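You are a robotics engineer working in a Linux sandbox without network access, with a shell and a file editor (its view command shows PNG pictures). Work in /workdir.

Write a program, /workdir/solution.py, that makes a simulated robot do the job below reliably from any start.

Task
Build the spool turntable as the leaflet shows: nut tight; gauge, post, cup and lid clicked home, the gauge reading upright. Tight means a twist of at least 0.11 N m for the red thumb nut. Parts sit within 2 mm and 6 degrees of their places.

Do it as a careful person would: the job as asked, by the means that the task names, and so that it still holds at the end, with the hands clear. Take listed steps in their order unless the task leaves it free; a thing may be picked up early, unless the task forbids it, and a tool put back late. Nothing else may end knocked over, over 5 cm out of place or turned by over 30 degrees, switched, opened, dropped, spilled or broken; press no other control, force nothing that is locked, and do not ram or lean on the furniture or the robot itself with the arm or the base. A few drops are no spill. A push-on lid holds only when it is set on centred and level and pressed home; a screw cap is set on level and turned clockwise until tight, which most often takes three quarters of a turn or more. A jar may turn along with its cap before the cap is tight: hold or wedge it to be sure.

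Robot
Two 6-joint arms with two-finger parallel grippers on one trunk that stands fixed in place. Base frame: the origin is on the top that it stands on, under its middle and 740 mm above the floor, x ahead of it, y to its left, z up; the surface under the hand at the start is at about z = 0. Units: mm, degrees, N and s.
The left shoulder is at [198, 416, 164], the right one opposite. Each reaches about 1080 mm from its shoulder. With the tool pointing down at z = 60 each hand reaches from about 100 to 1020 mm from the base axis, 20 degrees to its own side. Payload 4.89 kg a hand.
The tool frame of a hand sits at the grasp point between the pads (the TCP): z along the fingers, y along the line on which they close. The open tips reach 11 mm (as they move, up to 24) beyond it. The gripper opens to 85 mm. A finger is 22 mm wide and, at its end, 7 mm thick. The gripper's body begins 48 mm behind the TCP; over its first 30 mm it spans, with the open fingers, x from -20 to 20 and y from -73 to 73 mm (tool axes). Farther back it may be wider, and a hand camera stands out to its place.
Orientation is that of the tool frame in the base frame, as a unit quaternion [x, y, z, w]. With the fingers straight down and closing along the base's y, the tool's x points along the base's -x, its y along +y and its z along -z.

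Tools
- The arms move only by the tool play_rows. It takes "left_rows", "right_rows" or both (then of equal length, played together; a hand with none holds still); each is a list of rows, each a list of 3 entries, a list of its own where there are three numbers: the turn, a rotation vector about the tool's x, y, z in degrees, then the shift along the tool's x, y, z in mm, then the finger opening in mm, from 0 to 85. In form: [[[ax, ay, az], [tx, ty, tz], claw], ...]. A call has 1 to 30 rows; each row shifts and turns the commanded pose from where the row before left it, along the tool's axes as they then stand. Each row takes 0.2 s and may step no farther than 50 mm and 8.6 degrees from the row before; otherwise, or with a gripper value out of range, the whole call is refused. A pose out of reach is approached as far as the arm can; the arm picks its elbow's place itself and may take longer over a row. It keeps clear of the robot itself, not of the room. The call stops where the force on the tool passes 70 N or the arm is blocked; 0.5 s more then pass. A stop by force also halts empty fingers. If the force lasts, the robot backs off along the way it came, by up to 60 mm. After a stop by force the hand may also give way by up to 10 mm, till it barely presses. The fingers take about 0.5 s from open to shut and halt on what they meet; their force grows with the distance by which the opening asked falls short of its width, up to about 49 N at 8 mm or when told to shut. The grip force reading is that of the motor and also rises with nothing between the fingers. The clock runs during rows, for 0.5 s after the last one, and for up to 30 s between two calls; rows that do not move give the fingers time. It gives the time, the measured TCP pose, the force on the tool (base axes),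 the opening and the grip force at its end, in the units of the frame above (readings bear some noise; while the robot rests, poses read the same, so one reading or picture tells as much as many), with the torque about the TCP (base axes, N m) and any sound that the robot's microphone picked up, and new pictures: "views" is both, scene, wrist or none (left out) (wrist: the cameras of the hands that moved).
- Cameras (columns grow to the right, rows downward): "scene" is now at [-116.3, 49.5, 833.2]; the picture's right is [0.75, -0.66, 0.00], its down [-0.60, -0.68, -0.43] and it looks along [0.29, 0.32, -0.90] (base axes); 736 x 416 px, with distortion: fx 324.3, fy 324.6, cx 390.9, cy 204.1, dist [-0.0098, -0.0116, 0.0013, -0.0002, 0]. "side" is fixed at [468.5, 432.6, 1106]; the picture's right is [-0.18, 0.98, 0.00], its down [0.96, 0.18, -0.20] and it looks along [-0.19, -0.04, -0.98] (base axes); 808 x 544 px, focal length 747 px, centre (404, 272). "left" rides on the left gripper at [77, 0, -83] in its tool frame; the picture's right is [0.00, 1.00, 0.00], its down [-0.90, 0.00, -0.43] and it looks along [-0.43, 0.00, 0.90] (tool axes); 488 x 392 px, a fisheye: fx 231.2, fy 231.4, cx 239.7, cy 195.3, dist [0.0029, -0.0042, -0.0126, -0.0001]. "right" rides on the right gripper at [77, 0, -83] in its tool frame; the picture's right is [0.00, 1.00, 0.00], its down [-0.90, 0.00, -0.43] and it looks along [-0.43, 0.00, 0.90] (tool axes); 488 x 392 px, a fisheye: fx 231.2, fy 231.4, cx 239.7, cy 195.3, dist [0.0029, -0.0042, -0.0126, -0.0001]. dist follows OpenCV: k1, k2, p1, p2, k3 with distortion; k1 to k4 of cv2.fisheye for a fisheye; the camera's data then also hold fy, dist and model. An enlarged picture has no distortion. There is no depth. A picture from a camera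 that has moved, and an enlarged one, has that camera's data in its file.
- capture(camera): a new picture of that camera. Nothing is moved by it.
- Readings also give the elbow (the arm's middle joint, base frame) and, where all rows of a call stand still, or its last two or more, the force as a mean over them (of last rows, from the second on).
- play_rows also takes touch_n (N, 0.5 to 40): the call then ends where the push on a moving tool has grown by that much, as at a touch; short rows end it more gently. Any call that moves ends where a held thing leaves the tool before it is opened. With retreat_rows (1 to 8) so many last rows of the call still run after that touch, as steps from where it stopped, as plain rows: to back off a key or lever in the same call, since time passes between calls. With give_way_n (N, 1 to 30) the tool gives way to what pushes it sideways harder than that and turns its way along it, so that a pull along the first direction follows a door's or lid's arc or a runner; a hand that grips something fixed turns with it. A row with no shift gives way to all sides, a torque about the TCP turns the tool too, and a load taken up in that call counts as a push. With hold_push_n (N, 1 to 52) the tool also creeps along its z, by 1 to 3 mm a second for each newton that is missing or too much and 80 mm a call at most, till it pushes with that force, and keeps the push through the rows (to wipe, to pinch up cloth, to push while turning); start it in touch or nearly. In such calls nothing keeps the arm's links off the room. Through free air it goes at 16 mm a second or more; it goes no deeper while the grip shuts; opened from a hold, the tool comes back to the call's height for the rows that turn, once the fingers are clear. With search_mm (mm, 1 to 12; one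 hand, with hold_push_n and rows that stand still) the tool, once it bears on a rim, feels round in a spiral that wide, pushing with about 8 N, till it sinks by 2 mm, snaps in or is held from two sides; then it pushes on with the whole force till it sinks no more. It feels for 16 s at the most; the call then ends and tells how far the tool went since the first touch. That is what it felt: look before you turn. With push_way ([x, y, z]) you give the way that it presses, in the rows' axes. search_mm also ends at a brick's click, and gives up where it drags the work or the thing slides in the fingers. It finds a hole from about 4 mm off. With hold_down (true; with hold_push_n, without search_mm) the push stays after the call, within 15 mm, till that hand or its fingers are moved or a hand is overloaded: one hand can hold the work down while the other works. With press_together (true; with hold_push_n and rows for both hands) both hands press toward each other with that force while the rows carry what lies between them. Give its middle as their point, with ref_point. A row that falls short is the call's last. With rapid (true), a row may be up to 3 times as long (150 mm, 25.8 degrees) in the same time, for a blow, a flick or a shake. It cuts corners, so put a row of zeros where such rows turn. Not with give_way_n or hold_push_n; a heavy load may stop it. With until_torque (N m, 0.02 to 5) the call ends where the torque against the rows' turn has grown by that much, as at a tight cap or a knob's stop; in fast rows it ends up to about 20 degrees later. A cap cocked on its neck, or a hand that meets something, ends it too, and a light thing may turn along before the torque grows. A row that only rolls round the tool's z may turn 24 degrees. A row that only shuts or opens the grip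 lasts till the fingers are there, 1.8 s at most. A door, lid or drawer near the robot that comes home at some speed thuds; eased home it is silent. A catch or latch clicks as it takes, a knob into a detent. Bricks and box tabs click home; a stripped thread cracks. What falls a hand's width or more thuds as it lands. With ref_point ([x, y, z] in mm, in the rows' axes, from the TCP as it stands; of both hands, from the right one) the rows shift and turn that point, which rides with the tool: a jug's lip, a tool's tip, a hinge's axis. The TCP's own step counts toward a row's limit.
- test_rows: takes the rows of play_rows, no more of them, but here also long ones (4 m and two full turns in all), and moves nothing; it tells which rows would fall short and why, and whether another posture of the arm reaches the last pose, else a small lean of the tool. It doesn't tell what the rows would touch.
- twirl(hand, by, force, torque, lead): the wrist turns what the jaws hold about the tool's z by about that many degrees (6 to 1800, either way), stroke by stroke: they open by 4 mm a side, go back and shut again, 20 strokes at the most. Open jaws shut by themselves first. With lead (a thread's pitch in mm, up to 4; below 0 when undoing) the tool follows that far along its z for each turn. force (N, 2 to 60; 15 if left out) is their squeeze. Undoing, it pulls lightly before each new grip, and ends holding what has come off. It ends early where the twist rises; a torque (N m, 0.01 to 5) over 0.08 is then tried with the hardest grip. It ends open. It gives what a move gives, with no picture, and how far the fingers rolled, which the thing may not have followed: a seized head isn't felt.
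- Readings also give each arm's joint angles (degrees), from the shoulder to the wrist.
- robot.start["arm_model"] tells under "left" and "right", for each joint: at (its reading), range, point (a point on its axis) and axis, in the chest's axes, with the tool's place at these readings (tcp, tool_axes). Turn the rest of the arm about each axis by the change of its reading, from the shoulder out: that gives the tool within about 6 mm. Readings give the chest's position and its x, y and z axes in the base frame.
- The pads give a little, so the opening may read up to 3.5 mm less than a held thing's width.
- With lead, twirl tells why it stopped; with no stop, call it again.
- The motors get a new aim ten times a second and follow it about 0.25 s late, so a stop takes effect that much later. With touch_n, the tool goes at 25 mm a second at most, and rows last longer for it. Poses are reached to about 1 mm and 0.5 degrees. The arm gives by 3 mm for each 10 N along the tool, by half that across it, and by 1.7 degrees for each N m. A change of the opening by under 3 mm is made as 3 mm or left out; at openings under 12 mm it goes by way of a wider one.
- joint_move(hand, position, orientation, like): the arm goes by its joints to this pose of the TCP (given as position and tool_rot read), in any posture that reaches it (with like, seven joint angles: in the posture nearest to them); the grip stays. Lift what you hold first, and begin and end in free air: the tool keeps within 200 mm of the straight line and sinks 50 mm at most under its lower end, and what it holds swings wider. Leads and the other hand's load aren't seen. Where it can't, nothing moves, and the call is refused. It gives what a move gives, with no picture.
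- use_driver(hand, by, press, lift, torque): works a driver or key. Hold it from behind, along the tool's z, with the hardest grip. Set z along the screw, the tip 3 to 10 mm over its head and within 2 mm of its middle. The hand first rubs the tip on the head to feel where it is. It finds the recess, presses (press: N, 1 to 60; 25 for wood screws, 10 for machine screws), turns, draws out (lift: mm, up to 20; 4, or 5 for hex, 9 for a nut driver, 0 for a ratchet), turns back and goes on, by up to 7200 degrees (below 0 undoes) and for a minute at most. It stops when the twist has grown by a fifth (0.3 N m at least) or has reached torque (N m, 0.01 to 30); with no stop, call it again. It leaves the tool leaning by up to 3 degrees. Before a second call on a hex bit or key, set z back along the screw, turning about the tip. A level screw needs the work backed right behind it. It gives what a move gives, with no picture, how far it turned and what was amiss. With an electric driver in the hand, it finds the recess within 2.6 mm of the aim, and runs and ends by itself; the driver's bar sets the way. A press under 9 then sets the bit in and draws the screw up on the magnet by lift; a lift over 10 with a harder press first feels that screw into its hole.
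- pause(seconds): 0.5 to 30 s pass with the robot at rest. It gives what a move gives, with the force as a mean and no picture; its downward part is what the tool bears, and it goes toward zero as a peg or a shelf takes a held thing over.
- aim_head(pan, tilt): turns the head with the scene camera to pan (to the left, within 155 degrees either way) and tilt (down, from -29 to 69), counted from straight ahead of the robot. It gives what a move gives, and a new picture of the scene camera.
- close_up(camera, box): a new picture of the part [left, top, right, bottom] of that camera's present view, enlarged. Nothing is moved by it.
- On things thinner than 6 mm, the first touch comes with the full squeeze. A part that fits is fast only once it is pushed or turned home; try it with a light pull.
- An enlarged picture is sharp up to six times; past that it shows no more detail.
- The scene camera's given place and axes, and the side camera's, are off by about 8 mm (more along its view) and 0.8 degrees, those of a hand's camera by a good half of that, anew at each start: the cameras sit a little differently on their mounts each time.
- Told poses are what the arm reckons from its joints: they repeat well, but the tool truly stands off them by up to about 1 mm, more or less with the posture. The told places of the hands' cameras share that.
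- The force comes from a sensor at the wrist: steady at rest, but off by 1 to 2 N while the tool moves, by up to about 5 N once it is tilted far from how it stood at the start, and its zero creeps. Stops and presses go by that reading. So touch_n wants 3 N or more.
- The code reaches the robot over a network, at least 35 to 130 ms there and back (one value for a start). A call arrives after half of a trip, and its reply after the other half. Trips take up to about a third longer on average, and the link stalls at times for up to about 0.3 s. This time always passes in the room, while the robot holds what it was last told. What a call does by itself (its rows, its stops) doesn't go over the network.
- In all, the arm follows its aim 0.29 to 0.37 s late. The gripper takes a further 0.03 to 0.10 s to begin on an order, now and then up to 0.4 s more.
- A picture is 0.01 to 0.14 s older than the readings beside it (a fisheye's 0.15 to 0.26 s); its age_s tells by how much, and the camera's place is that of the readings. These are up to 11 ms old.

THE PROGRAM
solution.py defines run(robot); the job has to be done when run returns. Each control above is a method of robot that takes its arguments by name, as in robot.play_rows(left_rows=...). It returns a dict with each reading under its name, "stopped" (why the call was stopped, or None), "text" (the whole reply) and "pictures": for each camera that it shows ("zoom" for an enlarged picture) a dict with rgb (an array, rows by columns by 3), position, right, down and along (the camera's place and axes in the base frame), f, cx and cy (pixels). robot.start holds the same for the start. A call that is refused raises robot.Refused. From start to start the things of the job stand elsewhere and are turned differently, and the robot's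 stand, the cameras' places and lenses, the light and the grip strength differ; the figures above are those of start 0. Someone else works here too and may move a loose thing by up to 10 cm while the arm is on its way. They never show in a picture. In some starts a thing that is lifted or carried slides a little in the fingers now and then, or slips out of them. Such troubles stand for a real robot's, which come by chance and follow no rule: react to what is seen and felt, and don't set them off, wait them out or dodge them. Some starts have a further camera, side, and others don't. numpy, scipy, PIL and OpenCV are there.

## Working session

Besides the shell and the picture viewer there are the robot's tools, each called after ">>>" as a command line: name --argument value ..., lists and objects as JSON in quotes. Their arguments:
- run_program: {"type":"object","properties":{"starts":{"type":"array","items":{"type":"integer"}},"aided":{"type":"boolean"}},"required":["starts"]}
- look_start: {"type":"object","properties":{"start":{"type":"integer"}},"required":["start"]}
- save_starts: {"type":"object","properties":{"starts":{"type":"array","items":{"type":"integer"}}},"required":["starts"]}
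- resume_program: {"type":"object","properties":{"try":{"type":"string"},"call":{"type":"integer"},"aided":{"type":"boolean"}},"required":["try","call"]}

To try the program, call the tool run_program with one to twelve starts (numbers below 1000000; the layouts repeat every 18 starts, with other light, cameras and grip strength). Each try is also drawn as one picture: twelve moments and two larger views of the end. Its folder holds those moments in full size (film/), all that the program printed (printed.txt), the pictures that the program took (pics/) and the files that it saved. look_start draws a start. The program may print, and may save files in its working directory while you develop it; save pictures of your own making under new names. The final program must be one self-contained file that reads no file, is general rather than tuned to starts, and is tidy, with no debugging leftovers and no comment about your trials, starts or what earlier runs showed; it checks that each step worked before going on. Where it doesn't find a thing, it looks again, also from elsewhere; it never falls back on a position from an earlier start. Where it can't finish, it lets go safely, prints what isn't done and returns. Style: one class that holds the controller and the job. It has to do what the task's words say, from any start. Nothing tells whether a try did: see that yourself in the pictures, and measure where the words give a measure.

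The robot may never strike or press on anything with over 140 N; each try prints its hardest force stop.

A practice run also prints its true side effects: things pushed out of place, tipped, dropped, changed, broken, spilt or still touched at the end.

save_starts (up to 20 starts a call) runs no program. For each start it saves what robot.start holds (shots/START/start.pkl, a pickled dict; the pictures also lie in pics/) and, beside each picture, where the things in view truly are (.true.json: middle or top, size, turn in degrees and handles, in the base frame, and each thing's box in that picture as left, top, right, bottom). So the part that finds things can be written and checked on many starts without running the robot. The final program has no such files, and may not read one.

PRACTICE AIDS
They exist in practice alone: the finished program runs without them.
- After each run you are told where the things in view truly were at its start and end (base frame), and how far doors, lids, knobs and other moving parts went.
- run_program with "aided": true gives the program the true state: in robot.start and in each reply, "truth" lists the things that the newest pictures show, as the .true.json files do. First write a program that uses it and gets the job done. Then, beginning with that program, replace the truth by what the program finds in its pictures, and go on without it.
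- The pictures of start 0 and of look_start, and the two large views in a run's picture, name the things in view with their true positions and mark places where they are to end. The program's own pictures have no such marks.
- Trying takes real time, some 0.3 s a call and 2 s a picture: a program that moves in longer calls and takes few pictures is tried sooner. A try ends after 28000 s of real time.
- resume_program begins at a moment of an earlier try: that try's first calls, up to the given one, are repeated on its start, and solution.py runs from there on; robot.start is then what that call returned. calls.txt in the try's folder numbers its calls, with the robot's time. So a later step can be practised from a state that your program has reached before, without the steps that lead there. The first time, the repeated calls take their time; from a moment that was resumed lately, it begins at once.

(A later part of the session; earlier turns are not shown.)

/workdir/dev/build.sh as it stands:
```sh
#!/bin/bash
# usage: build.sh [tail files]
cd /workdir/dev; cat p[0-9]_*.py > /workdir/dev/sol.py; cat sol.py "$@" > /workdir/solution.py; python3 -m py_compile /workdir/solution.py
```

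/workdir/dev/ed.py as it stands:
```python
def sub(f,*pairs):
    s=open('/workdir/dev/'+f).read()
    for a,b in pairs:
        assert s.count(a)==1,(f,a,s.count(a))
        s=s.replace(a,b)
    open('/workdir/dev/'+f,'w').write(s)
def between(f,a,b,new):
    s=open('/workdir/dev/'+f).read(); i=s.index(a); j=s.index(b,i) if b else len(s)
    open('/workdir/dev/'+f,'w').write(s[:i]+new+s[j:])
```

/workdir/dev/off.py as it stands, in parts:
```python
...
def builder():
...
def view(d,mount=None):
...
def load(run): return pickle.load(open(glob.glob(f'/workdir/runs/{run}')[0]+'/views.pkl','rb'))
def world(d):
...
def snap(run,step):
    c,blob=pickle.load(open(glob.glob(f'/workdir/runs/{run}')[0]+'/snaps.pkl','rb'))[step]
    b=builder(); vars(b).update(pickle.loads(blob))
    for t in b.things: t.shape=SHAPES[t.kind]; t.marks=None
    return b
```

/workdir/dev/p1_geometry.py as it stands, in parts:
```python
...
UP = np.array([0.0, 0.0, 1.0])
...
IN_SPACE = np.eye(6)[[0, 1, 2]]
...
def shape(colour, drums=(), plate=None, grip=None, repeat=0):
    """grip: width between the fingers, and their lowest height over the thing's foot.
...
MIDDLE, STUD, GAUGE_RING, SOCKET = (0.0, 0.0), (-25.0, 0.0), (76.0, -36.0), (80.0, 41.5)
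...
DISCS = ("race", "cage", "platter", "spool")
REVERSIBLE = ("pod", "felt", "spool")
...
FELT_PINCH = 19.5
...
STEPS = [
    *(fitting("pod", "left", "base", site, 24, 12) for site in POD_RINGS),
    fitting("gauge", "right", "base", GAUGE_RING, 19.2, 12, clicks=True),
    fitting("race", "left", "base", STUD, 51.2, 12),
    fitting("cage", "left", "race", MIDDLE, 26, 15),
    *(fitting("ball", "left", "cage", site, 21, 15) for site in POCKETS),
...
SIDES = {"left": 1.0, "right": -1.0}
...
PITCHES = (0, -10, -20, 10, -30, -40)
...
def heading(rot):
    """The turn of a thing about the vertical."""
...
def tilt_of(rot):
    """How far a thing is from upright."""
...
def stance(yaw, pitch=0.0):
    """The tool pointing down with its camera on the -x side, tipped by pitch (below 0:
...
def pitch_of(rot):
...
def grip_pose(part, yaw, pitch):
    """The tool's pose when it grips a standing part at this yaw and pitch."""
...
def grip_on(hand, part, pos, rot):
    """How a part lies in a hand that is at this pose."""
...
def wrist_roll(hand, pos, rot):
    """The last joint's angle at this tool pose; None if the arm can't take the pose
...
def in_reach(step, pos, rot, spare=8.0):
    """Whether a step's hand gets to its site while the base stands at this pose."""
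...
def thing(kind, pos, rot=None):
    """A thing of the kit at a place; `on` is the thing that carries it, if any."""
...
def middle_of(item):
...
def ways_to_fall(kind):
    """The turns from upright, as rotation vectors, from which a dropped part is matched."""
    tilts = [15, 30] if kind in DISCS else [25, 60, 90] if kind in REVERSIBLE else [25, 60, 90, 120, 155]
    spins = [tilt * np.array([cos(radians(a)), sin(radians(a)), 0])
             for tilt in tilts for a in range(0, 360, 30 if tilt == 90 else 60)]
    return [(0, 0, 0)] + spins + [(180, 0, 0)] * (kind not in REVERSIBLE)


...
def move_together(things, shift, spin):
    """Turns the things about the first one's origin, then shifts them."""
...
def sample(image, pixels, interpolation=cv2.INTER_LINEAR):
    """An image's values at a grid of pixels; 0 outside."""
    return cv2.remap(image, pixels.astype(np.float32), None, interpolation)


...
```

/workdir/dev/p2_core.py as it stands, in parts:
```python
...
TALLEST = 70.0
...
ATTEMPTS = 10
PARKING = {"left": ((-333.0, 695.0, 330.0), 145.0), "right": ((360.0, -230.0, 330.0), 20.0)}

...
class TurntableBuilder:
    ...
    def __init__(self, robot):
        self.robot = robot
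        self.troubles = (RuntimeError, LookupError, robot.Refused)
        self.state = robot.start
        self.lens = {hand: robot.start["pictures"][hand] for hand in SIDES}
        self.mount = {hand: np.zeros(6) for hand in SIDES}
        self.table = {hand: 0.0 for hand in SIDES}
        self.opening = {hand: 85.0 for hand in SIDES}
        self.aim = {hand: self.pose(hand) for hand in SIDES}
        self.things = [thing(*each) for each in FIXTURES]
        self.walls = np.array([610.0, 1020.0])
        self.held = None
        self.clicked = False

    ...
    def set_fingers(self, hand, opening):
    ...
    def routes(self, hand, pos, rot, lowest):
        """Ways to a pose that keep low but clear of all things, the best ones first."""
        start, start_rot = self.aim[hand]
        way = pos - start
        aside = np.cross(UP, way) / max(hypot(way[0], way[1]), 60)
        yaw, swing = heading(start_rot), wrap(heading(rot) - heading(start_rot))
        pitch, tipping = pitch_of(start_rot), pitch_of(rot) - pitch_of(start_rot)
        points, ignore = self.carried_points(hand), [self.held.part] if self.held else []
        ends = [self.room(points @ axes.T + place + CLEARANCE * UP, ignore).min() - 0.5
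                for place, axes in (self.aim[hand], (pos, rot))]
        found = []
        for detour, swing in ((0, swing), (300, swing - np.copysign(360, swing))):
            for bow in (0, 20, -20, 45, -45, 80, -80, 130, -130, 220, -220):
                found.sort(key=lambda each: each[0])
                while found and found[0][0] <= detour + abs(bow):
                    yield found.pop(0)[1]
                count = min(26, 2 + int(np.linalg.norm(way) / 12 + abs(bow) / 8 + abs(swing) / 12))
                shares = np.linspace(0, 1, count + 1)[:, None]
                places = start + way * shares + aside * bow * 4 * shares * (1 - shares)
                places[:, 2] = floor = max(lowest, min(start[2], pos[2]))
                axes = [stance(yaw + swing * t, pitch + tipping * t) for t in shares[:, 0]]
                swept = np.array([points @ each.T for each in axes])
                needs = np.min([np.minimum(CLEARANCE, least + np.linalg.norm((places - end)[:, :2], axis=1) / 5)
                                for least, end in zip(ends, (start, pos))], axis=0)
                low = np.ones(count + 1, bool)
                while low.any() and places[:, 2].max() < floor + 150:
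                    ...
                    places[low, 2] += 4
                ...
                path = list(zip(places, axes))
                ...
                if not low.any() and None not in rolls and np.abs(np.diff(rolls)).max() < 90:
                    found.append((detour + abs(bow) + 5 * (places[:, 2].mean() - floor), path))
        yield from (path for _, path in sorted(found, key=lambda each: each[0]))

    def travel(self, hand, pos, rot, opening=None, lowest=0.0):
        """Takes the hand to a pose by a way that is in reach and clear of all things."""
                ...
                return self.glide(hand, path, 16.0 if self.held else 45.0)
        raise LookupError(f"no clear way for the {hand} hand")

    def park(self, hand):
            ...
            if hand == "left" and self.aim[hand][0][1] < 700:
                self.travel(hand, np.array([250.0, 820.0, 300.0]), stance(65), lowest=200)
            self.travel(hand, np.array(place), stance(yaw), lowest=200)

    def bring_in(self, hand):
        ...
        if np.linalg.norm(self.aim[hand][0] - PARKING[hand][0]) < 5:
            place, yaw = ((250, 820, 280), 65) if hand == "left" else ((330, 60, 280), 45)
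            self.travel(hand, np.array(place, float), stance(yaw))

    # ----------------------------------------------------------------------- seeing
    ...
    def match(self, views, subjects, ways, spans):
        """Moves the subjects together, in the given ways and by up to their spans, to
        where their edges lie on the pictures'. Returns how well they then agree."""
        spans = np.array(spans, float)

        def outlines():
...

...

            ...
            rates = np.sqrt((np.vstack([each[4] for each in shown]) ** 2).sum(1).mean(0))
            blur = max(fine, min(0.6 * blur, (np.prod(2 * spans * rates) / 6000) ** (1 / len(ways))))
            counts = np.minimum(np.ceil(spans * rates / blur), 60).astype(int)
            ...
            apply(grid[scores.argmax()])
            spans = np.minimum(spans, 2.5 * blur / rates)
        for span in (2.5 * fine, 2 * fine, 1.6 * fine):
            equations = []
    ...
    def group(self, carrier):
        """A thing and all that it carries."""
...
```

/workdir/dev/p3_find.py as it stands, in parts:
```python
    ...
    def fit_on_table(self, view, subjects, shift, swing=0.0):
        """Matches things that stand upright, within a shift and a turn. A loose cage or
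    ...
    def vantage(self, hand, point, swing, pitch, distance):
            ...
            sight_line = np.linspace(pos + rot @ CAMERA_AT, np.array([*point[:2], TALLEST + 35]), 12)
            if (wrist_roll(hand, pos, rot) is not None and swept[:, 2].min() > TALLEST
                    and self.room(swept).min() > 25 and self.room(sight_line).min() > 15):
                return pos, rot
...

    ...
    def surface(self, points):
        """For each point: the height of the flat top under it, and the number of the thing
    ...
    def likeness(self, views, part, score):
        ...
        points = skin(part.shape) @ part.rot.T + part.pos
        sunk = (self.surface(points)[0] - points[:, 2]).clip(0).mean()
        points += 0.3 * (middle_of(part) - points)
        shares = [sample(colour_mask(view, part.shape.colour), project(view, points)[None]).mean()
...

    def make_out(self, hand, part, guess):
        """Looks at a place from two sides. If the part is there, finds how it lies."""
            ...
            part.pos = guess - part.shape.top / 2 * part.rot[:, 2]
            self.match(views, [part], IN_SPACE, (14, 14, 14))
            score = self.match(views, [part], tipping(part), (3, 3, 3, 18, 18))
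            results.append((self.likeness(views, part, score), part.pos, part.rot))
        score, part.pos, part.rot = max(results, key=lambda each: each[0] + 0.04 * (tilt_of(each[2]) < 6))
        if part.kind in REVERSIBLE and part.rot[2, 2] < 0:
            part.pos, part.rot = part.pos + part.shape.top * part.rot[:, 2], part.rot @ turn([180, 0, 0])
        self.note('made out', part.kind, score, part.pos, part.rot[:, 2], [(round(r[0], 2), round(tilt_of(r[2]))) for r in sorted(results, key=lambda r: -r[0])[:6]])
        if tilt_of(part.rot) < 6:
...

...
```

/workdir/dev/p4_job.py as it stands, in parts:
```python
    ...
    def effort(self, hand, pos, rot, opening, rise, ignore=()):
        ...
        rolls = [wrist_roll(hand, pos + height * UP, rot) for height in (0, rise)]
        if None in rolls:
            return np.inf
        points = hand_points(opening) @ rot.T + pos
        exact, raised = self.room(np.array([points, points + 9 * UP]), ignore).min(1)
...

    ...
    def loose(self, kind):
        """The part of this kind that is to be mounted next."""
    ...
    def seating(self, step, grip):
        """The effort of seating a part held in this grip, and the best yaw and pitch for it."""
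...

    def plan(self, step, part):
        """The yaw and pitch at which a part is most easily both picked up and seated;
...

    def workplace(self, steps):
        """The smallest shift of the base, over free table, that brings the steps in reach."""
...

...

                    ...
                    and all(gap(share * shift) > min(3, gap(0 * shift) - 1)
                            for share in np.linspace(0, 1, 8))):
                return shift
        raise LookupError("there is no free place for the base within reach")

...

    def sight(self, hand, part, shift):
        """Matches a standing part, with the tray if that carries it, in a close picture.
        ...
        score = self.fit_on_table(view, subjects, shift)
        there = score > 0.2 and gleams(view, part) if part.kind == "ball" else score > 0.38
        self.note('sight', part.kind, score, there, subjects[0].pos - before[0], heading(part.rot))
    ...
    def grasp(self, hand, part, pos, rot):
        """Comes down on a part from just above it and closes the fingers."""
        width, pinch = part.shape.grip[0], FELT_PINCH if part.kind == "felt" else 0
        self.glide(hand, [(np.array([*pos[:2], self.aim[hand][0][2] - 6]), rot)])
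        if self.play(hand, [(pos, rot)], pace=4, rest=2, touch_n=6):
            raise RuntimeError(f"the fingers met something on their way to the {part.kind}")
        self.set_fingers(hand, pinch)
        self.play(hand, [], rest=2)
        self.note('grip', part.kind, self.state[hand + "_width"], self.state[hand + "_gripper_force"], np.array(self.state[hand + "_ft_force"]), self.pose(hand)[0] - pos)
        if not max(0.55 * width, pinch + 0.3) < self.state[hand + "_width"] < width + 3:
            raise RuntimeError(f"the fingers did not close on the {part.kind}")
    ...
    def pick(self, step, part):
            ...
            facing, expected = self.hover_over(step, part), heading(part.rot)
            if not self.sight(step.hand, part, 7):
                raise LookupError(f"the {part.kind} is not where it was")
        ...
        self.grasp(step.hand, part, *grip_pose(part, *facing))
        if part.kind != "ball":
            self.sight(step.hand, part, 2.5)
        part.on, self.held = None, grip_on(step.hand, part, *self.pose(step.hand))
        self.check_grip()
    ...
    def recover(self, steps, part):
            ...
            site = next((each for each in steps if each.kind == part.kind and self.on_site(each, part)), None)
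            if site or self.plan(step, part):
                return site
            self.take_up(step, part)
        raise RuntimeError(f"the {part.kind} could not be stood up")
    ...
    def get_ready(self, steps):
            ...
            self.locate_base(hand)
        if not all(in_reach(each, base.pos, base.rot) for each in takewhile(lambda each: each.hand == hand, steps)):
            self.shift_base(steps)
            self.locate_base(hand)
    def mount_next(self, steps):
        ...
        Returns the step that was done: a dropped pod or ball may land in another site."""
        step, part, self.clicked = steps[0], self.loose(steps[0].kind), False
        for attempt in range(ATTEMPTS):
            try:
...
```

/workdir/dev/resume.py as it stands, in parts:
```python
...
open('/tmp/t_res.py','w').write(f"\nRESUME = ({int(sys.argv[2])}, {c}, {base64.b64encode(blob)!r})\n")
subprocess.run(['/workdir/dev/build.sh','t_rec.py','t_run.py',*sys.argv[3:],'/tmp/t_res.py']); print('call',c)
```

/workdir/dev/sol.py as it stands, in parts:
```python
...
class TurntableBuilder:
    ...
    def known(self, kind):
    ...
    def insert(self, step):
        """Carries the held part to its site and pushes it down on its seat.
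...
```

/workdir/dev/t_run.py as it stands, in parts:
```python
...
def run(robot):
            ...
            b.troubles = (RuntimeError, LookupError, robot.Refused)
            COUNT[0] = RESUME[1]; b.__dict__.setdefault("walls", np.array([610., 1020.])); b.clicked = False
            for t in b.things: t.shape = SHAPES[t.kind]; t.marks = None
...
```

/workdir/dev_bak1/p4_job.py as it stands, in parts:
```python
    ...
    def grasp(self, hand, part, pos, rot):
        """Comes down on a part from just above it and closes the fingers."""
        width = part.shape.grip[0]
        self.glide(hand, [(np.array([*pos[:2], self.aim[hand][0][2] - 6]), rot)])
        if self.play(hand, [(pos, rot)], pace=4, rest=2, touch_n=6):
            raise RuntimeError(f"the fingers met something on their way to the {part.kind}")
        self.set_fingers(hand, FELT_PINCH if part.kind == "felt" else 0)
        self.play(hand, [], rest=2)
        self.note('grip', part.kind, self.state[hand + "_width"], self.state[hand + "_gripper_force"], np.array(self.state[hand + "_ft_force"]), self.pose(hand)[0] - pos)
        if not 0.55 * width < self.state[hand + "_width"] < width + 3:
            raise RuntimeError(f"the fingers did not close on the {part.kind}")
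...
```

>>> run_program --starts '[108,110,112,117,119,109]'

```text
start 108: the program ran to its end; ended at 1097 s after 548 calls; force stops 0; side effects: none; picture: runs/028_start108/film.png
truly, at the start (base frame, mm): turntable base middle [312.0, 419.0, 31.0], turned -98.0 degrees; race disc middle [270.0, 618.0, 7.0], turned -88.0 degrees; ball cage middle [221.0, 767.0, 7.0], turned -84.0 degrees; spool platter middle [191.0, 222.0, 10.0], turned -85.0 degrees; sample spool middle [483.0, 95.0, 22.0], turned -75.0 degrees; steel ball middle [375.0, 704.0, 13.0], turned -79.0 degrees; steel ball middle [384.0, 659.0, 13.0], turned -79.0 degrees; steel ball middle [393.0, 613.0, 13.0], turned -79.0 degrees; steel ball middle [420.0, 713.0, 13.0], turned -79.0 degrees; steel ball middle [429.0, 667.0, 13.0], turned -79.0 degrees; steel ball middle [438.0, 622.0, 13.0], turned -79.0 degrees; felt plug middle [382.0, 150.0, 9.0], turned -109.0 degrees; desiccant pod middle [310.0, 719.0, 20.0], turned -82.0 degrees; desiccant pod middle [458.0, 822.0, 20.0], turned -83.0 degrees; red thumb nut middle [280.0, 80.0, 7.0], turned -100.0 degrees; wiper post middle [379.0, 221.0, 24.0], turned -108.0 degrees
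truly, at the end (base frame, mm): turntable base middle [307.0, 412.0, 31.0], turned -98.0 degrees; race disc middle [311.0, 437.0, 19.0], turned -123.0 degrees; ball cage middle [311.0, 438.0, 22.0], turned -158.0 degrees; spool platter middle [311.0, 437.0, 40.0], turned -168.0 degrees; sample spool middle [483.0, 95.0, 22.0], turned -75.0 degrees; steel ball middle [281.0, 460.0, 23.0], turned -168.0 degrees; steel ball middle [344.0, 451.0, 23.0], turned -105.0 degrees; steel ball middle [306.0, 402.0, 23.0], turned -48.0 degrees; steel ball middle [276.0, 423.0, 23.0], turned -121.0 degrees; steel ball middle [315.0, 473.0, 23.0], turned 146.0 degrees; steel ball middle [340.0, 415.0, 23.0], turned 11.0 degrees; felt plug middle [382.0, 151.0, 9.0], turned -108.0 degrees; desiccant pod middle [270.0, 509.0, 32.0], turned -104.0 degrees; desiccant pod middle [369.0, 495.0, 32.0], turned -106.0 degrees; red thumb nut middle [310.0, 437.0, 58.0], turned -152.0 degrees; wiper post middle [338.0, 327.0, 36.0], turned -100.0 degrees
FAILED error("OpenCV(4.12.0) /io/opencv/modules/imgproc/src/imgwarp.cpp:1713: error: (-215:Assertion failed) dst.cols < SHRT_MAX && dst.rows < SHRT_MAX && src.cols < SHRT_MAX && src.rows < SHRT_MAX in functi
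troubles: ['1066s the fingers did not close on the felt'] cpu 51

start 110: the program ran to its end; ended at 680 s after 397 calls; force stops 0; side effects: none; picture: runs/028_start110/film.png
truly, at the start (base frame, mm): turntable base middle [252.0, 443.0, 31.0], turned -81.0 degrees; race disc middle [100.0, 644.0, 7.0], turned -107.0 degrees; ball cage middle [149.0, 802.0, 7.0], turned -58.0 degrees; spool platter middle [60.0, 285.0, 10.0], turned -114.0 degrees; sample spool middle [420.0, 126.0, 22.0], turned -116.0 degrees; steel ball middle [291.0, 716.0, 13.0], turned -97.0 degrees; steel ball middle [286.0, 670.0, 13.0], turned -97.0 degrees; steel ball middle [280.0, 625.0, 13.0], turned -97.0 degrees; steel ball middle [337.0, 711.0, 13.0], turned -97.0 degrees; steel ball middle [331.0, 665.0, 13.0], turned -97.0 degrees; steel ball middle [326.0, 619.0, 13.0], turned -97.0 degrees; felt plug middle [342.0, 293.0, 9.0], turned -77.0 degrees; desiccant pod middle [222.0, 686.0, 20.0], turned -72.0 degrees; desiccant pod middle [262.0, 836.0, 20.0], turned -91.0 degrees; red thumb nut middle [160.0, 149.0, 7.0], turned -92.0 degrees; wiper post middle [216.0, 247.0, 24.0], turned -85.0 degrees
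truly, at the end (base frame, mm): turntable base middle [252.0, 443.0, 31.0], turned -81.0 degrees; race disc middle [248.0, 468.0, 19.0], turned 157.0 degrees; ball cage middle [249.0, 467.0, 22.0], turned -141.0 degrees; spool platter middle [60.0, 285.0, 10.0], turned -114.0 degrees; sample spool middle [420.0, 126.0, 22.0], turned -116.0 degrees; steel ball middle [215.0, 480.0, 23.0], turned -171.0 degrees; steel ball middle [278.0, 490.0, 23.0], turned -126.0 degrees; steel ball middle [254.0, 432.0, 23.0], turned 129.0 degrees; steel ball middle [221.0, 445.0, 23.0], turned -105.0 degrees; steel ball middle [244.0, 503.0, 23.0], turned -78.0 degrees; steel ball middle [282.0, 454.0, 23.0], turned -170.0 degrees; felt plug middle [342.0, 293.0, 9.0], turned -77.0 degrees; desiccant pod middle [189.0, 525.0, 32.0], turned -154.0 degrees; desiccant pod middle [288.0, 540.0, 32.0], turned -112.0 degrees; red thumb nut middle [160.0, 149.0, 7.0], turned -92.0 degrees; wiper post middle [216.0, 247.0, 24.0], turned -85.0 degrees
FAILED error("OpenCV(4.12.0) /io/opencv/modules/imgproc/src/imgwarp.cpp:1713: error: (-215:Assertion failed) dst.cols < SHRT_MAX && dst.rows < SHRT_MAX && src.cols < SHRT_MAX && src.rows < SHRT_MAX in functi
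troubles: ['658s no clear way for the right hand'] cpu 44

start 112: the program ran to its end; ended at 2506 s after 1313 calls; force stops 0; side effects: none; picture: runs/028_start112/film.png
truly, at the start (base frame, mm): turntable base middle [210.0, 419.0, 31.0], turned -92.0 degrees; race disc middle [72.0, 627.0, 7.0], turned -119.0 degrees; ball cage middle [122.0, 778.0, 7.0], turned -77.0 degrees; spool platter middle [188.0, 217.0, 10.0], turned -89.0 degrees; sample spool middle [403.0, 112.0, 22.0], turned -128.0 degrees; steel ball middle [300.0, 713.0, 13.0], turned -90.0 degrees; steel ball middle [300.0, 667.0, 13.0], turned -90.0 degrees; steel ball middle [300.0, 621.0, 13.0], turned -90.0 degrees; steel ball middle [346.0, 713.0, 13.0], turned -90.0 degrees; steel ball middle [346.0, 667.0, 13.0], turned -90.0 degrees; steel ball middle [346.0, 621.0, 13.0], turned -90.0 degrees; felt plug middle [294.0, 166.0, 9.0], turned -103.0 degrees; desiccant pod middle [240.0, 707.0, 20.0], turned -63.0 degrees; desiccant pod middle [411.0, 717.0, 20.0], turned -78.0 degrees; red thumb nut middle [9.0, 235.0, 7.0], turned -92.0 degrees; wiper post middle [296.0, 268.0, 24.0], turned -69.0 degrees
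truly, at the end (base frame, mm): turntable base middle [210.0, 419.0, 31.0], turned -92.0 degrees; race disc middle [211.0, 445.0, 19.0], turned 118.0 degrees; ball cage middle [212.0, 445.0, 22.0], turned -152.0 degrees; spool platter middle [188.0, 217.0, 10.0], turned -89.0 degrees; sample spool middle [403.0, 112.0, 22.0], turned -128.0 degrees; steel ball middle [181.0, 463.0, 23.0], turned 179.0 degrees; steel ball middle [244.0, 461.0, 23.0], turned -149.0 degrees; steel ball middle [211.0, 408.0, 23.0], turned 167.0 degrees; steel ball middle [346.0, 712.0, 13.0], turned -99.0 degrees; steel ball middle [214.0, 481.0, 23.0], turned -84.0 degrees; steel ball middle [242.0, 425.0, 23.0], turned -178.0 degrees; felt plug middle [294.0, 166.0, 9.0], turned -103.0 degrees; desiccant pod middle [164.0, 513.0, 32.0], turned -141.0 degrees; desiccant pod middle [264.0, 509.0, 32.0], turned -96.0 degrees; red thumb nut middle [9.0, 235.0, 7.0], turned -92.0 degrees; wiper post middle [296.0, 268.0, 24.0], turned -69.0 degrees
Stopped, as the ball could not be stood up. Not mounted: ball, platter, nut, post, cup, felt, lid, spool
troubles: ['640s no way to grip the ball', '838s the ball could not be stood up', '1043s the ball could not be stood up', '1245s the ball could not be stood up', '1452s the ball could not be stood up', '1656s the ball could not be stood up', '1859s the ball could not be stood up', '2066s the ball could not be stood up', '2275s the ball could not be stood up', '2484s the ball could not be stood up', '2484s the ball could not be stood up'] cpu 100

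start 117: the program ran to its end; ended at 1056 s after 534 calls; force stops 0; side effects: none; picture: runs/028_start117/film.png
truly, at the start (base frame, mm): turntable base middle [272.0, 415.0, 31.0], turned -94.0 degrees; race disc middle [114.0, 621.0, 7.0], turned -96.0 degrees; ball cage middle [105.0, 785.0, 7.0], turned -56.0 degrees; spool platter middle [66.0, 285.0, 10.0], turned -83.0 degrees; sample spool middle [424.0, 142.0, 22.0], turned -90.0 degrees; steel ball middle [302.0, 696.0, 13.0], turned -100.0 degrees; steel ball middle [294.0, 650.0, 13.0], turned -100.0 degrees; steel ball middle [286.0, 605.0, 13.0], turned -100.0 degrees; steel ball middle [347.0, 688.0, 13.0], turned -100.0 degrees; steel ball middle [339.0, 643.0, 13.0], turned -100.0 degrees; steel ball middle [332.0, 597.0, 13.0], turned -100.0 degrees; felt plug middle [250.0, 166.0, 9.0], turned -58.0 degrees; desiccant pod middle [302.0, 801.0, 20.0], turned -53.0 degrees; desiccant pod middle [233.0, 825.0, 20.0], turned -101.0 degrees; red thumb nut middle [140.0, 164.0, 7.0], turned -87.0 degrees; wiper post middle [275.0, 240.0, 24.0], turned -68.0 degrees
truly, at the end (base frame, mm): turntable base middle [321.0, 389.0, 31.0], turned -94.0 degrees; race disc middle [323.0, 414.0, 19.0], turned -175.0 degrees; ball cage middle [323.0, 414.0, 22.0], turned -154.0 degrees; spool platter middle [323.0, 414.0, 40.0], turned -148.0 degrees; sample spool middle [424.0, 142.0, 22.0], turned -90.0 degrees; steel ball middle [291.0, 399.0, 23.0], turned -161.0 degrees; steel ball middle [326.0, 451.0, 23.0], turned 96.0 degrees; steel ball middle [354.0, 394.0, 23.0], turned -25.0 degrees; steel ball middle [294.0, 435.0, 23.0], turned 171.0 degrees; steel ball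 middle [355.0, 430.0, 23.0], turned -128.0 degrees; steel ball middle [321.0, 378.0, 23.0], turned -85.0 degrees; felt plug middle [251.0, 165.0, 9.0], turned -58.0 degrees; desiccant pod middle [277.0, 483.0, 32.0], turned -71.0 degrees; desiccant pod middle [377.0, 476.0, 32.0], turned -150.0 degrees; red thumb nut middle [322.0, 414.0, 58.0], turned -145.0 degrees; wiper post middle [357.0, 306.0, 36.0], turned -71.0 degrees
FAILED error("OpenCV(4.12.0) /io/opencv/modules/imgproc/src/imgwarp.cpp:1713: error: (-215:Assertion failed) dst.cols < SHRT_MAX && dst.rows < SHRT_MAX && src.cols < SHRT_MAX && src.rows < SHRT_MAX in functi
troubles: ['1029s the fingers did not close on the felt'] cpu 55

start 119: the program ran to its end; ended at 189 s after 100 calls; force stops 0; side effects: none; picture: runs/028_start119/film.png
truly, at the start (base frame, mm): turntable base middle [250.0, 424.0, 31.0], turned -96.0 degrees; race disc middle [88.0, 546.0, 7.0], turned -103.0 degrees; ball cage middle [169.0, 781.0, 7.0], turned -44.0 degrees; spool platter middle [90.0, 280.0, 10.0], turned -85.0 degrees; sample spool middle [376.0, 106.0, 22.0], turned -82.0 degrees; steel ball middle [284.0, 699.0, 13.0], turned -89.0 degrees; steel ball middle [284.0, 653.0, 13.0], turned -89.0 degrees; steel ball middle [285.0, 607.0, 13.0], turned -89.0 degrees; steel ball middle [330.0, 699.0, 13.0], turned -89.0 degrees; steel ball middle [330.0, 653.0, 13.0], turned -89.0 degrees; steel ball middle [331.0, 607.0, 13.0], turned -89.0 degrees; felt plug middle [274.0, 207.0, 9.0], turned -117.0 degrees; desiccant pod middle [197.0, 664.0, 20.0], turned -100.0 degrees; desiccant pod middle [279.0, 786.0, 20.0], turned -105.0 degrees; red thumb nut middle [158.0, 106.0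, 7.0], turned -89.0 degrees; wiper post middle [296.0, 272.0, 24.0], turned -107.0 degrees
truly, at the end (base frame, mm): turntable base middle [250.0, 424.0, 31.0], turned -96.0 degrees; race disc middle [88.0, 546.0, 7.0], turned -103.0 degrees; ball cage middle [169.0, 781.0, 7.0], turned -44.0 degrees; spool platter middle [90.0, 280.0, 10.0], turned -85.0 degrees; sample spool middle [376.0, 106.0, 22.0], turned -82.0 degrees; steel ball middle [284.0, 699.0, 13.0], turned -89.0 degrees; steel ball middle [284.0, 653.0, 13.0], turned -89.0 degrees; steel ball middle [285.0, 607.0, 13.0], turned -89.0 degrees; steel ball middle [330.0, 699.0, 13.0], turned -89.0 degrees; steel ball middle [330.0, 653.0, 13.0], turned -89.0 degrees; steel ball middle [331.0, 607.0, 13.0], turned -89.0 degrees; felt plug middle [274.0, 207.0, 9.0], turned -117.0 degrees; desiccant pod middle [195.0, 573.0, 20.0], turned -100.0 degrees; desiccant pod middle [279.0, 786.0, 20.0], turned -105.0 degrees; red thumb nut middle [158.0, 106.0, 7.0], turned -89.0 degrees; wiper post middle [296.0, 272.0, 24.0], turned -107.0 degrees
FAILED error("OpenCV(4.12.0) /io/opencv/modules/imgproc/src/imgwarp.cpp:1713: error: (-215:Assertion failed) dst.cols < SHRT_MAX && dst.rows < SHRT_MAX && src.cols < SHRT_MAX && src.rows < SHRT_MAX in functi
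troubles: ['161s the fingers did not close on the pod'] cpu 19

start 109: the program ran to its end; ended at 252 s after 137 calls; force stops 0; side effects: none; picture: runs/028_start109/film.png
truly, at the start (base frame, mm): turntable base middle [258.0, 436.0, 31.0], turned -102.0 degrees; race disc middle [188.0, 628.0, 7.0], turned -89.0 degrees; ball cage middle [173.0, 758.0, 7.0], turned -72.0 degrees; spool platter middle [143.0, 231.0, 10.0], turned -92.0 degrees; sample spool middle [463.0, 147.0, 22.0], turned -107.0 degrees; steel ball middle [282.0, 711.0, 13.0], turned -92.0 degrees; steel ball middle [280.0, 666.0, 13.0], turned -92.0 degrees; steel ball middle [278.0, 620.0, 13.0], turned -92.0 degrees; steel ball middle [328.0, 710.0, 13.0], turned -92.0 degrees; steel ball middle [326.0, 664.0, 13.0], turned -92.0 degrees; steel ball middle [324.0, 618.0, 13.0], turned -92.0 degrees; felt plug middle [357.0, 237.0, 9.0], turned -76.0 degrees; desiccant pod middle [281.0, 774.0, 20.0], turned -85.0 degrees; desiccant pod middle [454.0, 779.0, 20.0], turned -120.0 degrees; red thumb nut middle [73.0, 134.0, 7.0], turned -69.0 degrees; wiper post middle [305.0, 271.0, 24.0], turned -79.0 degrees
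truly, at the end (base frame, mm): turntable base middle [258.0, 436.0, 31.0], turned -102.0 degrees; race disc middle [188.0, 628.0, 7.0], turned -89.0 degrees; ball cage middle [173.0, 758.0, 7.0], turned -72.0 degrees; spool platter middle [143.0, 231.0, 10.0], turned -92.0 degrees; sample spool middle [463.0, 147.0, 22.0], turned -107.0 degrees; steel ball middle [282.0, 711.0, 13.0], turned -92.0 degrees; steel ball middle [280.0, 666.0, 13.0], turned -92.0 degrees; steel ball middle [278.0, 620.0, 13.0], turned -92.0 degrees; steel ball middle [328.0, 710.0, 13.0], turned -92.0 degrees; steel ball middle [326.0, 664.0, 13.0], turned -92.0 degrees; steel ball middle [324.0, 618.0, 13.0], turned -92.0 degrees; felt plug middle [357.0, 237.0, 9.0], turned -76.0 degrees; desiccant pod middle [228.0, 536.0, 32.0], turned -127.0 degrees; desiccant pod middle [454.0, 779.0, 20.0], turned -138.0 degrees; red thumb nut middle [73.0, 134.0, 7.0], turned -69.0 degrees; wiper post middle [305.0, 271.0, 24.0], turned -79.0 degrees
FAILED error("OpenCV(4.12.0) /io/opencv/modules/imgproc/src/imgwarp.cpp:1713: error: (-215:Assertion failed) dst.cols < SHRT_MAX && dst.rows < SHRT_MAX && src.cols < SHRT_MAX && src.rows < SHRT_MAX in functi
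troubles: ['207s the pod has slid in the fingers'] cpu 23
```

```bash
cd /workdir/dev && grep -A14 "^Traceback" ../runs/028_start119/log.txt | tail -6 | cut -c1-200; grep -h "grip felt" ../runs/028_*/log.txt; python3 lg.py 028_start110 11 11 | cut -c1-200 | head -20;  python3 lg.py 028_start112 10 10 | cut -c1-200 | head -20; python3 lg.py 028_start109 1 1 | cut -c1-200 | head -20
```

```text
  File "solution.py", line 1720, in recover
    self.hunt(step.hand, part, guesses)
    ~~~~~~~~~^^^^^^^^^^^^^^^^^^^^^^^^^^
  File "solution.py", line 1229, in hunt
    if self.make_out(hand, part, guess):
       ~~~~~~~~~~~~~^^^^^^^^^^^^^^^^^^^
   NOTE #532 1066s grip felt 19.5 4.1 [ 0.2 -0.3  0.6] [-0.5   0.24 -0.28]
   NOTE #520 1029s grip felt 19.6 3.7 [-0.5 -0.1  0.3] [ 0.32 -0.34 -0.34]
#365 616s STEP 11 platter
#381 654s base 0.64 [ 0.09 -0.79 0.01] [251.55 441.38 0. ] -80.22
#381 654s shift [ 32. -32. 0.] right (90, 10) 2.9
#384 658s base 0.64 [0.06 0.01 0.01] [251.48 441.39 0. ] -80.21
#384 658s TROUBLE no clear way for the right hand
 at mount_next:1754 > get_ready:1735 > shift_base:1510 > travel:803 LookupError
#387 661s base 0.64 [0.03 0.01 0. ] [251.46 441.4 0. ] -80.22
#391 670s strangers right -40 [[ 59.4 279.35 9.7 ]
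 [ 88.16 329.21   9.7 ]
 [ 26.8  327.29   9.7 ]
 [116.92 277.44   9.7 ]]
Traceback (most recent call last):
  File "solution.py", line 1854, in run
    b.run()
    ~~~~~^^
  File "solution.py", line 1771, in run
    done = self.mount_next(steps)
  File "solution.py", line 1744, in mount_next
    site = self.recover(steps, part) if attempt else None
           ~~~~~~~~~~~~^^^^^^^^^^^^^
#358 640s STEP 10 ball
#358 640s plan ball None inf
#358 640s TROUBLE no way to grip the ball
 at mount_next:1755 > pick:1534 > hover_over:1526 LookupError
#363 650s base 0.58 [-0.19 -0.06 -0.09] [209.87 419.04 0. ] -92.61
#367 659s spot tray 0.5 [322.68 667.1 0. ]
#370 665s strangers left -40 [[364.35 699.36 12.2 ]
 [364.35 681.92  12.2 ]
 [364.35 647.04  12.2 ]]
#376 674s made out ball 0.58 [346.32 713.23 4.23] [np.False_, np.True_]
#376 674s plan ball None inf
#376 674s take up left 60.0 0.0 2.05
#382 686s grip ball 15.8 43.5 [-0.3 0.5 1. ] [0.78 0.2 0.77]
#386 694s put down [344.16 708.81 35.18] 0.0 [ 0.54 0.29 -0.21]
#392 707s base 0.59 [-0.03 -0.05 -0.02] [209.9 418.98 0. ] -92.69
#396 716s strangers left -40 [[215.73 533.12 19.2 ]
 [256.38 531.19  19.2 ]]
#402 725s made out ball 0.58 [346.48 712.86 3.9 ] [np.True_, np.True_]
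#402 725s plan ball None inf
#402 725s take up left 60.0 0.0 2.05
#101 182s STEP 1 pod
#101 182s plan pod (315, 0) 5.14
#105 191s sight pod 0.64 True [ 2.27 -1.06 0. ] -0.0
#109 198s grip pod 25.2 42.1 [0.5 0.2 1. ] [-0.34 -0.04 0.54]
#110 198s sight pod 0.52 True [-0.2 -0.39 0. ] -0.0
#111 198s marks 897 0.79
#115 207s in hand 0.29 0.6 [0.28 0. 2.25] 0.14 25.2
#115 207s TROUBLE the pod has slid in the fingers
 at mount_next:1756 > insert:1574 > take_aim:1559 > check_grip:1434 RuntimeError
#120 222s put down [454.32 779.34 43.47] 0.0 [-0.32 0.16 2.76]
#126 234s base 0.52 [1.03 0.06 0.28] [257.29 436.72 0. ] -101.61
#130 242s strangers left -40 [[457.09 770.71 13.2 ]
 [625.13 950.07  13.2 ]
 [625.13 827.35  13.2 ]
 [625.13 914.2   13.2 ]
 [625.13 885.88  13.2 ]
 [625.13 857.56  13.2 ]
 [553.38 725.39  13.2 ]
 [445.76 795.25  13.2 ]
 [623.24 740.5   13.2 ]]
```

```bash
cd /workdir/dev && for r in 108 110 112 117 109; do echo == $r; grep -h "in hand\|marks" ../runs/028_start$r/log.txt | awk '{ if ($4=="marks") printf "\n(%s %s)", $5, $6; else printf " %s/%s", $6, $7 }' | tr '\n' ' '; echo; grep -h "placed" ../runs/028_start$r/log.txt | awk '{printf "%s,%s ", $5, $6}'; echo; done; grep -h "SLID" -B1 ../runs/028_*/log.txt | grep "in hand" | cut -c1-120
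```

```text
== 108
 (966 0.78) 0.93/0.93 0.96/0.95 0.8/0.8 (895 0.79) 0.9/0.9 0.96/0.96 0.83/0.82 (1047 0.79) 0.97/0.96 0.97/0.96 (394 0.92) 0.93/0.93 0.97/0.96 0.89/0.89 (631 0.89) 0.86/0.86 0.85/0.84 0.82/0.82 (187 0.87) 0.95/0.94 0.94/0.92 0.85/0.85 (519 0.73) 0.91/0.92 0.89/0.89 (150 0.79) 0.99/0.97 1.0/0.99 (639 0.71) 0.95/0.95 0.9/0.9
0.64,True 0.6,True 0.66,True 0.7,True 0.72,True True,0.41 True,0.31 True,0.52 True,0.67 True,0.27 True,0.29 0.66,True 0.66,True 0.72,True 0.53,True 
== 110
 (661 0.76) 0.88/0.87 0.88/0.87 0.75/0.75 (813 0.76) 0.93/0.93 0.93/0.92 0.81/0.81 (1217 0.84) 1.0/1.0 0.99/0.99 (370 0.9) 0.89/0.87 0.96/0.94 0.89/0.87 (735 0.88) 0.83/0.83 0.88/0.88 0.68/0.68
0.57,True 0.52,True 0.76,True 0.59,True 0.63,True True,0.54 True,0.46 True,0.49 True,0.43 True,0.41 True,0.65 
== 112
 (422 0.86) 0.88/0.87 0.88/0.87 0.86/0.85 0.82/0.84 (755 0.83) 0.91/0.91 0.86/0.86 0.85/0.84 0.73/0.73 (1242 0.81) 0.9/0.9 0.89/0.88 (262 0.95) 0.8/0.79 0.81/0.81 0.79/0.79 (505 0.94) 0.74/0.74 0.76/0.76 0.69/0.69
0.7,True 0.66,True 0.75,True 0.67,True 0.74,True True,0.77 True,0.53 True,0.52 True,0.7 True,0.68 
== 117
 (693 0.79) 0.93/0.93 0.92/0.92 0.76/0.76 (694 0.79) 0.8/0.8 0.89/0.89 0.77/0.66 (814 0.71) 0.92/0.92 0.93/0.93 (278 0.92) 0.84/0.83 0.91/0.9 0.87/0.85 (581 0.9) 0.83/0.83 0.86/0.86 0.81/0.8 (161 0.83) 0.82/0.81 0.8/0.8 0.7/0.7 (559 0.68) 0.9/0.9 0.87/0.87 (316 0.76) 0.97/0.96 0.95/0.94 (289 0.67) 0.88/0.88 0.88/0.88 0.86/0.86 0.88/0.87
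0.62,True 0.61,True 0.59,True 0.66,True 0.75,True True,0.45 True,0.5 True,0.63 True,0.56 True,0.6 True,0.46 0.51,True 0.59,True 0.6,True 0.51,True 
== 109
 (782 0.81) 0.9/0.9 0.92/0.91 0.81/0.81 (897 0.79) 0.29/0.6
0.66,True 
```

```bash
cd /workdir/dev && grep -n "^#38[1-5] " ../runs/028_start110/log.txt | cut -c1-420; cat > /tmp/c2.py <<'EOF'
import sys; sys.path.insert(0,'/workdir/dev')
from off import *
b=snap('028_start110',11); D=load('028_start110')
d=[d for d in D if abs(d['t']-658)<1.5][0]
b.things=world(d); b.aim['right']=(d['pos'],d['rot']); b.state=dict(right_width=85.)
print(d['pos'],heading(d['rot']),pitch_of(d['rot']),wrist_roll('right',d['pos'],d['rot']))
base=b.known('base'); h=thing('stud',base.pos+base.rot@(*STUD,0))
pos,rot=grip_pose(h,90,10); print(pos,[wrist_roll('right',pos+k*UP,rot) for k in (0,45,50,70,100)])
b.opening['right']=30
for p in b.routes('right',pos+45*UP,rot,95): print(len(p),p[-1][0])
EOF
python3 /tmp/c2.py
```

```text
552:#381 capture
555:#382 test {'right_rows': '4 rows, claw 85.0'} every row is in reach
556:#383 657.5 play_rows {'right_rows': '7 rows, claw 85.0'} -> [261.2, 441.4, 148.4] F[-0.7, -0.7, 1.1] T[0.1, -0.13, 0.0] w85.0 g0.0 q[66.9, 66.8, 0.0, 14.3, 79.5, 85.4, 69.4] stop=None right joints allow a turn about the tool's z of: [100.0, -240.0]
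557:#384 capture
561:#385 test {'right_rows': '4 rows, claw 85.0'} every row is in reach
[261.2  441.4  149.14] -2.520917045082198 -4.870436694335557 -69.31138898713284
[247.3  463.75  61.9 ] [21.187437334296185, 21.187437334296185, 21.187437334296185, 21.187437334296185, 21.187437334296185]
```

```bash
cd /workdir/dev && cat > /tmp/e2.py <<'EOF'
import sys; sys.path.insert(0,'/workdir/dev')
from ed import *
sub('p1_geometry.py',
('''    return cv2.remap(image, pixels.astype(np.float32), None, interpolation)
''','''    return np.concatenate([cv2.remap(image, pixels[k:k + 30000].astype(np.float32), None, interpolation)
                           for k in range(0, len(pixels), 30000)])
'''))
sub('p2_core.py',
('''PARKING = {''','''STANDBY = {"left": ((250.0, 820.0, 280.0), 65.0), "right": ((330.0, 60.0, 280.0), 45.0)}
PARKING = {'''),
('''        aside = np.cross(UP, way) / max(hypot(way[0], way[1]), 60)
''','''        aside = np.cross(UP, way) / max(hypot(way[0], way[1]), 60)
        homeward = ((400, 420 * SIDES[hand], 0) - start - way / 2) * [1, 1, 0]
        homeward /= np.linalg.norm(homeward) + 1
        bows = sorted([(abs(bow), bow * aside) for bow in (0, 20, -20, 45, -45, 80, -80, 130, -130, 220, -220)]
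                      + [(bow, bow * homeward) for bow in (50, 100, 200)], key=lambda each: each[0])
'''),
('''            for bow in (0, 20, -20, 45, -45, 80, -80, 130, -130, 220, -220):
''','''            for bow, bulge in bows:
'''),
('detour + abs(bow):','detour + bow:'),
('+ abs(bow) / 8 +','+ bow / 8 +'),
('+ aside * bow * 4 *','+ bulge * 4 *'),
('(detour + abs(bow) + 5','(detour + bow + 5'),
('''                self.travel(hand, np.array([250.0, 820.0, 300.0]), stance(65), lowest=200)
''','''                self.travel(hand, np.array(STANDBY[hand][0]), stance(STANDBY[hand][1]), lowest=200)
'''),
('''            place, yaw = ((250, 820, 280), 65) if hand == "left" else ((330, 60, 280), 45)
            self.travel(hand, np.array(place, float), stance(yaw))
''','''            self.travel(hand, np.array(STANDBY[hand][0]), stance(STANDBY[hand][1]))
'''),
('''        raise LookupError(f"no clear way for the {hand} hand")
''','''        self.dead_ends.append((hand, pos, rot))
        raise LookupError(f"no clear way for the {hand} hand")

    def is_dead_end(self, hand, pos, rot):
        """Whether no way was found to a pose much like this one, during the present step."""
        return any(hand == other and hypot(*(pos - place)[:2]) < 60 and np.trace(rot.T @ axes) > 2.9
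                   for other, place, axes in self.dead_ends)
'''),
('''        self.held = None
        self.clicked''','''        self.dead_ends = []
        self.held = None
        self.clicked'''),
('''            spans = np.minimum(spans, 2.5 * blur / rates)
''','''            spans = np.minimum(spans, (2.5 if len(ways) < 5 else 1.2) * blur / rates)
'''),
('''(np.prod(2 * spans * rates) / 6000) ** (1 / len(ways))))''','''(np.prod(2 * spans * rates) / budget) ** (1 / len(ways))))'''),
('''        spans = np.array(spans, float)
''','''        spans, budget = np.array(spans, float), 6000 if len(ways) < 5 else 600
'''))
sub('p3_find.py',
('''            if (wrist_roll(hand, pos, rot) is not None and swept[:, 2].min() > TALLEST
''','''            if (wrist_roll(hand, pos, rot) is not None and not self.is_dead_end(hand, pos, rot)
                    and swept[:, 2].min() > TALLEST
'''))
sub('p4_job.py',
('''        if None in rolls:
            return np.inf
''','''        if None in rolls or self.is_dead_end(hand, pos, rot):
            return np.inf
'''),
('''    def plan(self, step, part):''','''    def seatable(self, step, shift=np.zeros(3)):
        """Whether the step's hand could seat its part, were the base shifted by so much."""
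        subjects, part = self.group(self.known("base")), thing(step.kind, np.zeros(3))
        move_together(subjects, shift, np.eye(3))
        possible = any(self.seating(step, grip_on(step.hand, part, *grip_pose(part, yaw, pitch)))[0] < np.inf
                       for pitch in PITCHES[:3] for yaw in range(0, part.shape.repeat or 1, 30))
        move_together(subjects, -shift, np.eye(3))
        return possible

    def plan(self, step, part):'''),
('''                            for share in np.linspace(0, 1, 8))):
''','''                            for share in np.linspace(0, 1, 8))
                    and self.seatable(steps[0], shift) and self.seatable(steps[0], 0.6 * shift)):
'''),
('''        if not all(in_reach(each, base.pos, base.rot) for each in takewhile(lambda each: each.hand == hand, steps)):
''','''        ahead = takewhile(lambda step: step.hand == hand, steps)
        if not all(in_reach(step, base.pos, base.rot) for step in ahead) or not self.seatable(steps[0]):
'''),
('''            if site or self.plan(step, part):
                return site
''','''            if site or not tilt_of(part.rot) and not self.seatable(step) or self.plan(step, part):
                return site
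'''),
('''        step, part, self.clicked = steps[0], self.loose(steps[0].kind), False
''','''        step, part = steps[0], self.loose(steps[0].kind)
        self.clicked, self.dead_ends = False, []
'''),
('''    def sight(self, hand, part, shift):''','''    def sight(self, hand, part, shift, least):'''),
('''else score > 0.38''','''else score > least'''),
('''self.sight(step.hand, part, 7):''','''self.sight(step.hand, part, 7, 0.38):'''),
('''        if part.kind != "ball":
            self.sight(step.hand, part, 2.5)
''','''        if part.kind != "ball" and not self.sight(step.hand, part, 2.5, 0.25) and part.kind == "felt":
            raise RuntimeError("the felt is not between the fingers")
'''),
('''        width, pinch = part.shape.grip[0], FELT_PINCH if part.kind == "felt" else 0
''','''        width = part.shape.grip[0]
'''),
('''self.set_fingers(hand, pinch)''','''self.set_fingers(hand, FELT_PINCH if part.kind == "felt" else 0)'''),
('''max(0.55 * width, pinch + 0.3) <''','''0.55 * width <'''))
sub('t_run.py',('b.clicked = False','b.clicked = False; b.dead_ends = []'))
sub('off.py',('b=builder(); vars(b).update(pickle.loads(blob))','b=builder(); vars(b).update(pickle.loads(blob)); b.dead_ends=[]'))
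EOF
python3 /tmp/e2.py && ./build.sh t_rec.py t_run.py && python3 /tmp/c2.py && cat > /tmp/c3.py <<'EOF'
import sys; sys.path.insert(0,'/workdir/dev')
from off import *
b=snap('028_start112',10); t=time.time(); print(b.seatable(STEPS[10]), b.workplace(STEPS[10:]), time.time()-t)
# make_out on recorded pairs
def replay(run,kind):
    D=load(run); b=builder(); b.things=world(D[-1]); vs=[view(d) for d in D[-2:]]; it=iter(vs)
    b.travel=lambda *a,**k:None; b.vantage=lambda *a:(0,0); b.look=lambda *a:next(it); b.note=lambda *w:print(*w)
    p=thing(kind,np.zeros(3)); t=time.time(); print(run,D[-1]['at'],b.make_out('left',p,D[-1]['at']),round(time.time()-t,1))
replay('028_start108','felt'); replay('028_start117','felt'); replay('028_start110','platter'); replay('028_start109','pod'); replay('028_start119','pod')
EOF
python3 /tmp/c3.py
```

```text
[261.2  441.4  149.14] -2.520917045082198 -4.870436694335557 -69.31138898713284
[247.3  463.75  61.9 ] [21.187437334296185, 21.187437334296185, 21.187437334296185, 21.187437334296185, 21.187437334296185]
21 [247.3  463.75 106.9 ]
27 [247.3  463.75 106.9 ]
27 [247.3  463.75 106.9 ]
False [ 56. -16.   0.] 1.6513383388519287
made out felt 0.61568796379906 [381.35 150.75  -0.04] [-0.01 -0.    1.  ] [(np.float64(0.62), 0), (np.float64(0.62), 0), (np.float64(0.62), 0), (np.float64(0.61), 0), (np.float64(0.61), 0), (np.float64(0.61), 0)]
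028_start108 [382.1  150.16   9.  ] True 6.2
made out felt 0.5482541024684906 [250.94 164.69   0.56] [0. 0. 1.] [(np.float64(0.55), 0), (np.float64(0.55), 0), (np.float64(0.55), 0), (np.float64(0.55), 0), (np.float64(0.55), 0), (np.float64(0.55), 0)]
028_start117 [250.28 165.44   9.  ] True 6.2
made out platter 0.8397274803687387 [ 60.45 284.33   4.25] [ 0.  0. -1.] [(np.float64(0.84), 180), (np.float64(0.78), 0), (np.float64(0.78), 0), (np.float64(0.78), 0), (np.float64(0.78), 0), (np.float64(0.78), 0)]
028_start110 [ 54.88 280.41   9.5 ] True 3.5
made out pod 0.7668863301147135 [454.54 779.79  -0.1 ] [0.01 0.   1.  ] [(np.float64(0.77), 0), (np.float64(0.77), 0), (np.float64(0.76), 0), (np.float64(0.76), 0), (np.float64(0.76), 0), (np.float64(0.58), 6)]
028_start109 [454.15 779.13  20.  ] True 7.8
made out pod 0.0 [208.7  678.26  18.18] [-0.05 -0.03  1.  ] [(np.float64(0.0), 123), (np.float64(0.0), 18), (np.float64(0.0), 12), (np.float64(0.0), 3), (np.float64(0.0), 18), (np.float64(0.0), 55)]
028_start119 [197.56 663.33  20.  ] False 8.3
```

```bash
cd /workdir/dev && cat > /tmp/e3.py <<'EOF'
import sys; sys.path.insert(0,'/workdir/dev')
from ed import *
sub('p1_geometry.py',('(kind not in REVERSIBLE)\n','(kind not in REVERSIBLE + DISCS)\n'))
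sub('p3_find.py',
('''            self.match(views, [part], IN_SPACE, (14, 14, 14))
''','''            self.match(views, [part], IN_SPACE, (14, 14, 14))
            if not any(spin):
                self.fit_on_table(views[-1], [part], 2)
'''),
('+ 0.04 * (tilt_of','+ 0.08 * (tilt_of'),
('''        sunk = (self.surface(points)[0] - points[:, 2]).clip(0).mean()
''','''        sunk = (self.surface(points)[0] - points[:, 2]).clip(0).mean() + max(0, -2 - points[:, 2].min())
'''),
('''                                if self.make_out(hand, part, guess):
''','''                                if self.make_out(hand, part, guess) and all(
                                        np.linalg.norm(middle_of(twin) - middle_of(part)) > part.shape.reach
                                        for twin in self.things if twin.kind == part.kind):
'''),
("[(round(r[0], 2), round(tilt_of(r[2]))) for r in sorted(results, key=lambda r: -r[0])[:6]]","sorted({(round(float(r[0]), 2), 10 * round(tilt_of(r[2]) / 10)) for r in results})[::-1][:5]"))
EOF
python3 /tmp/e3.py && ./build.sh t_rec.py t_run.py
```

```text
(no output)
```

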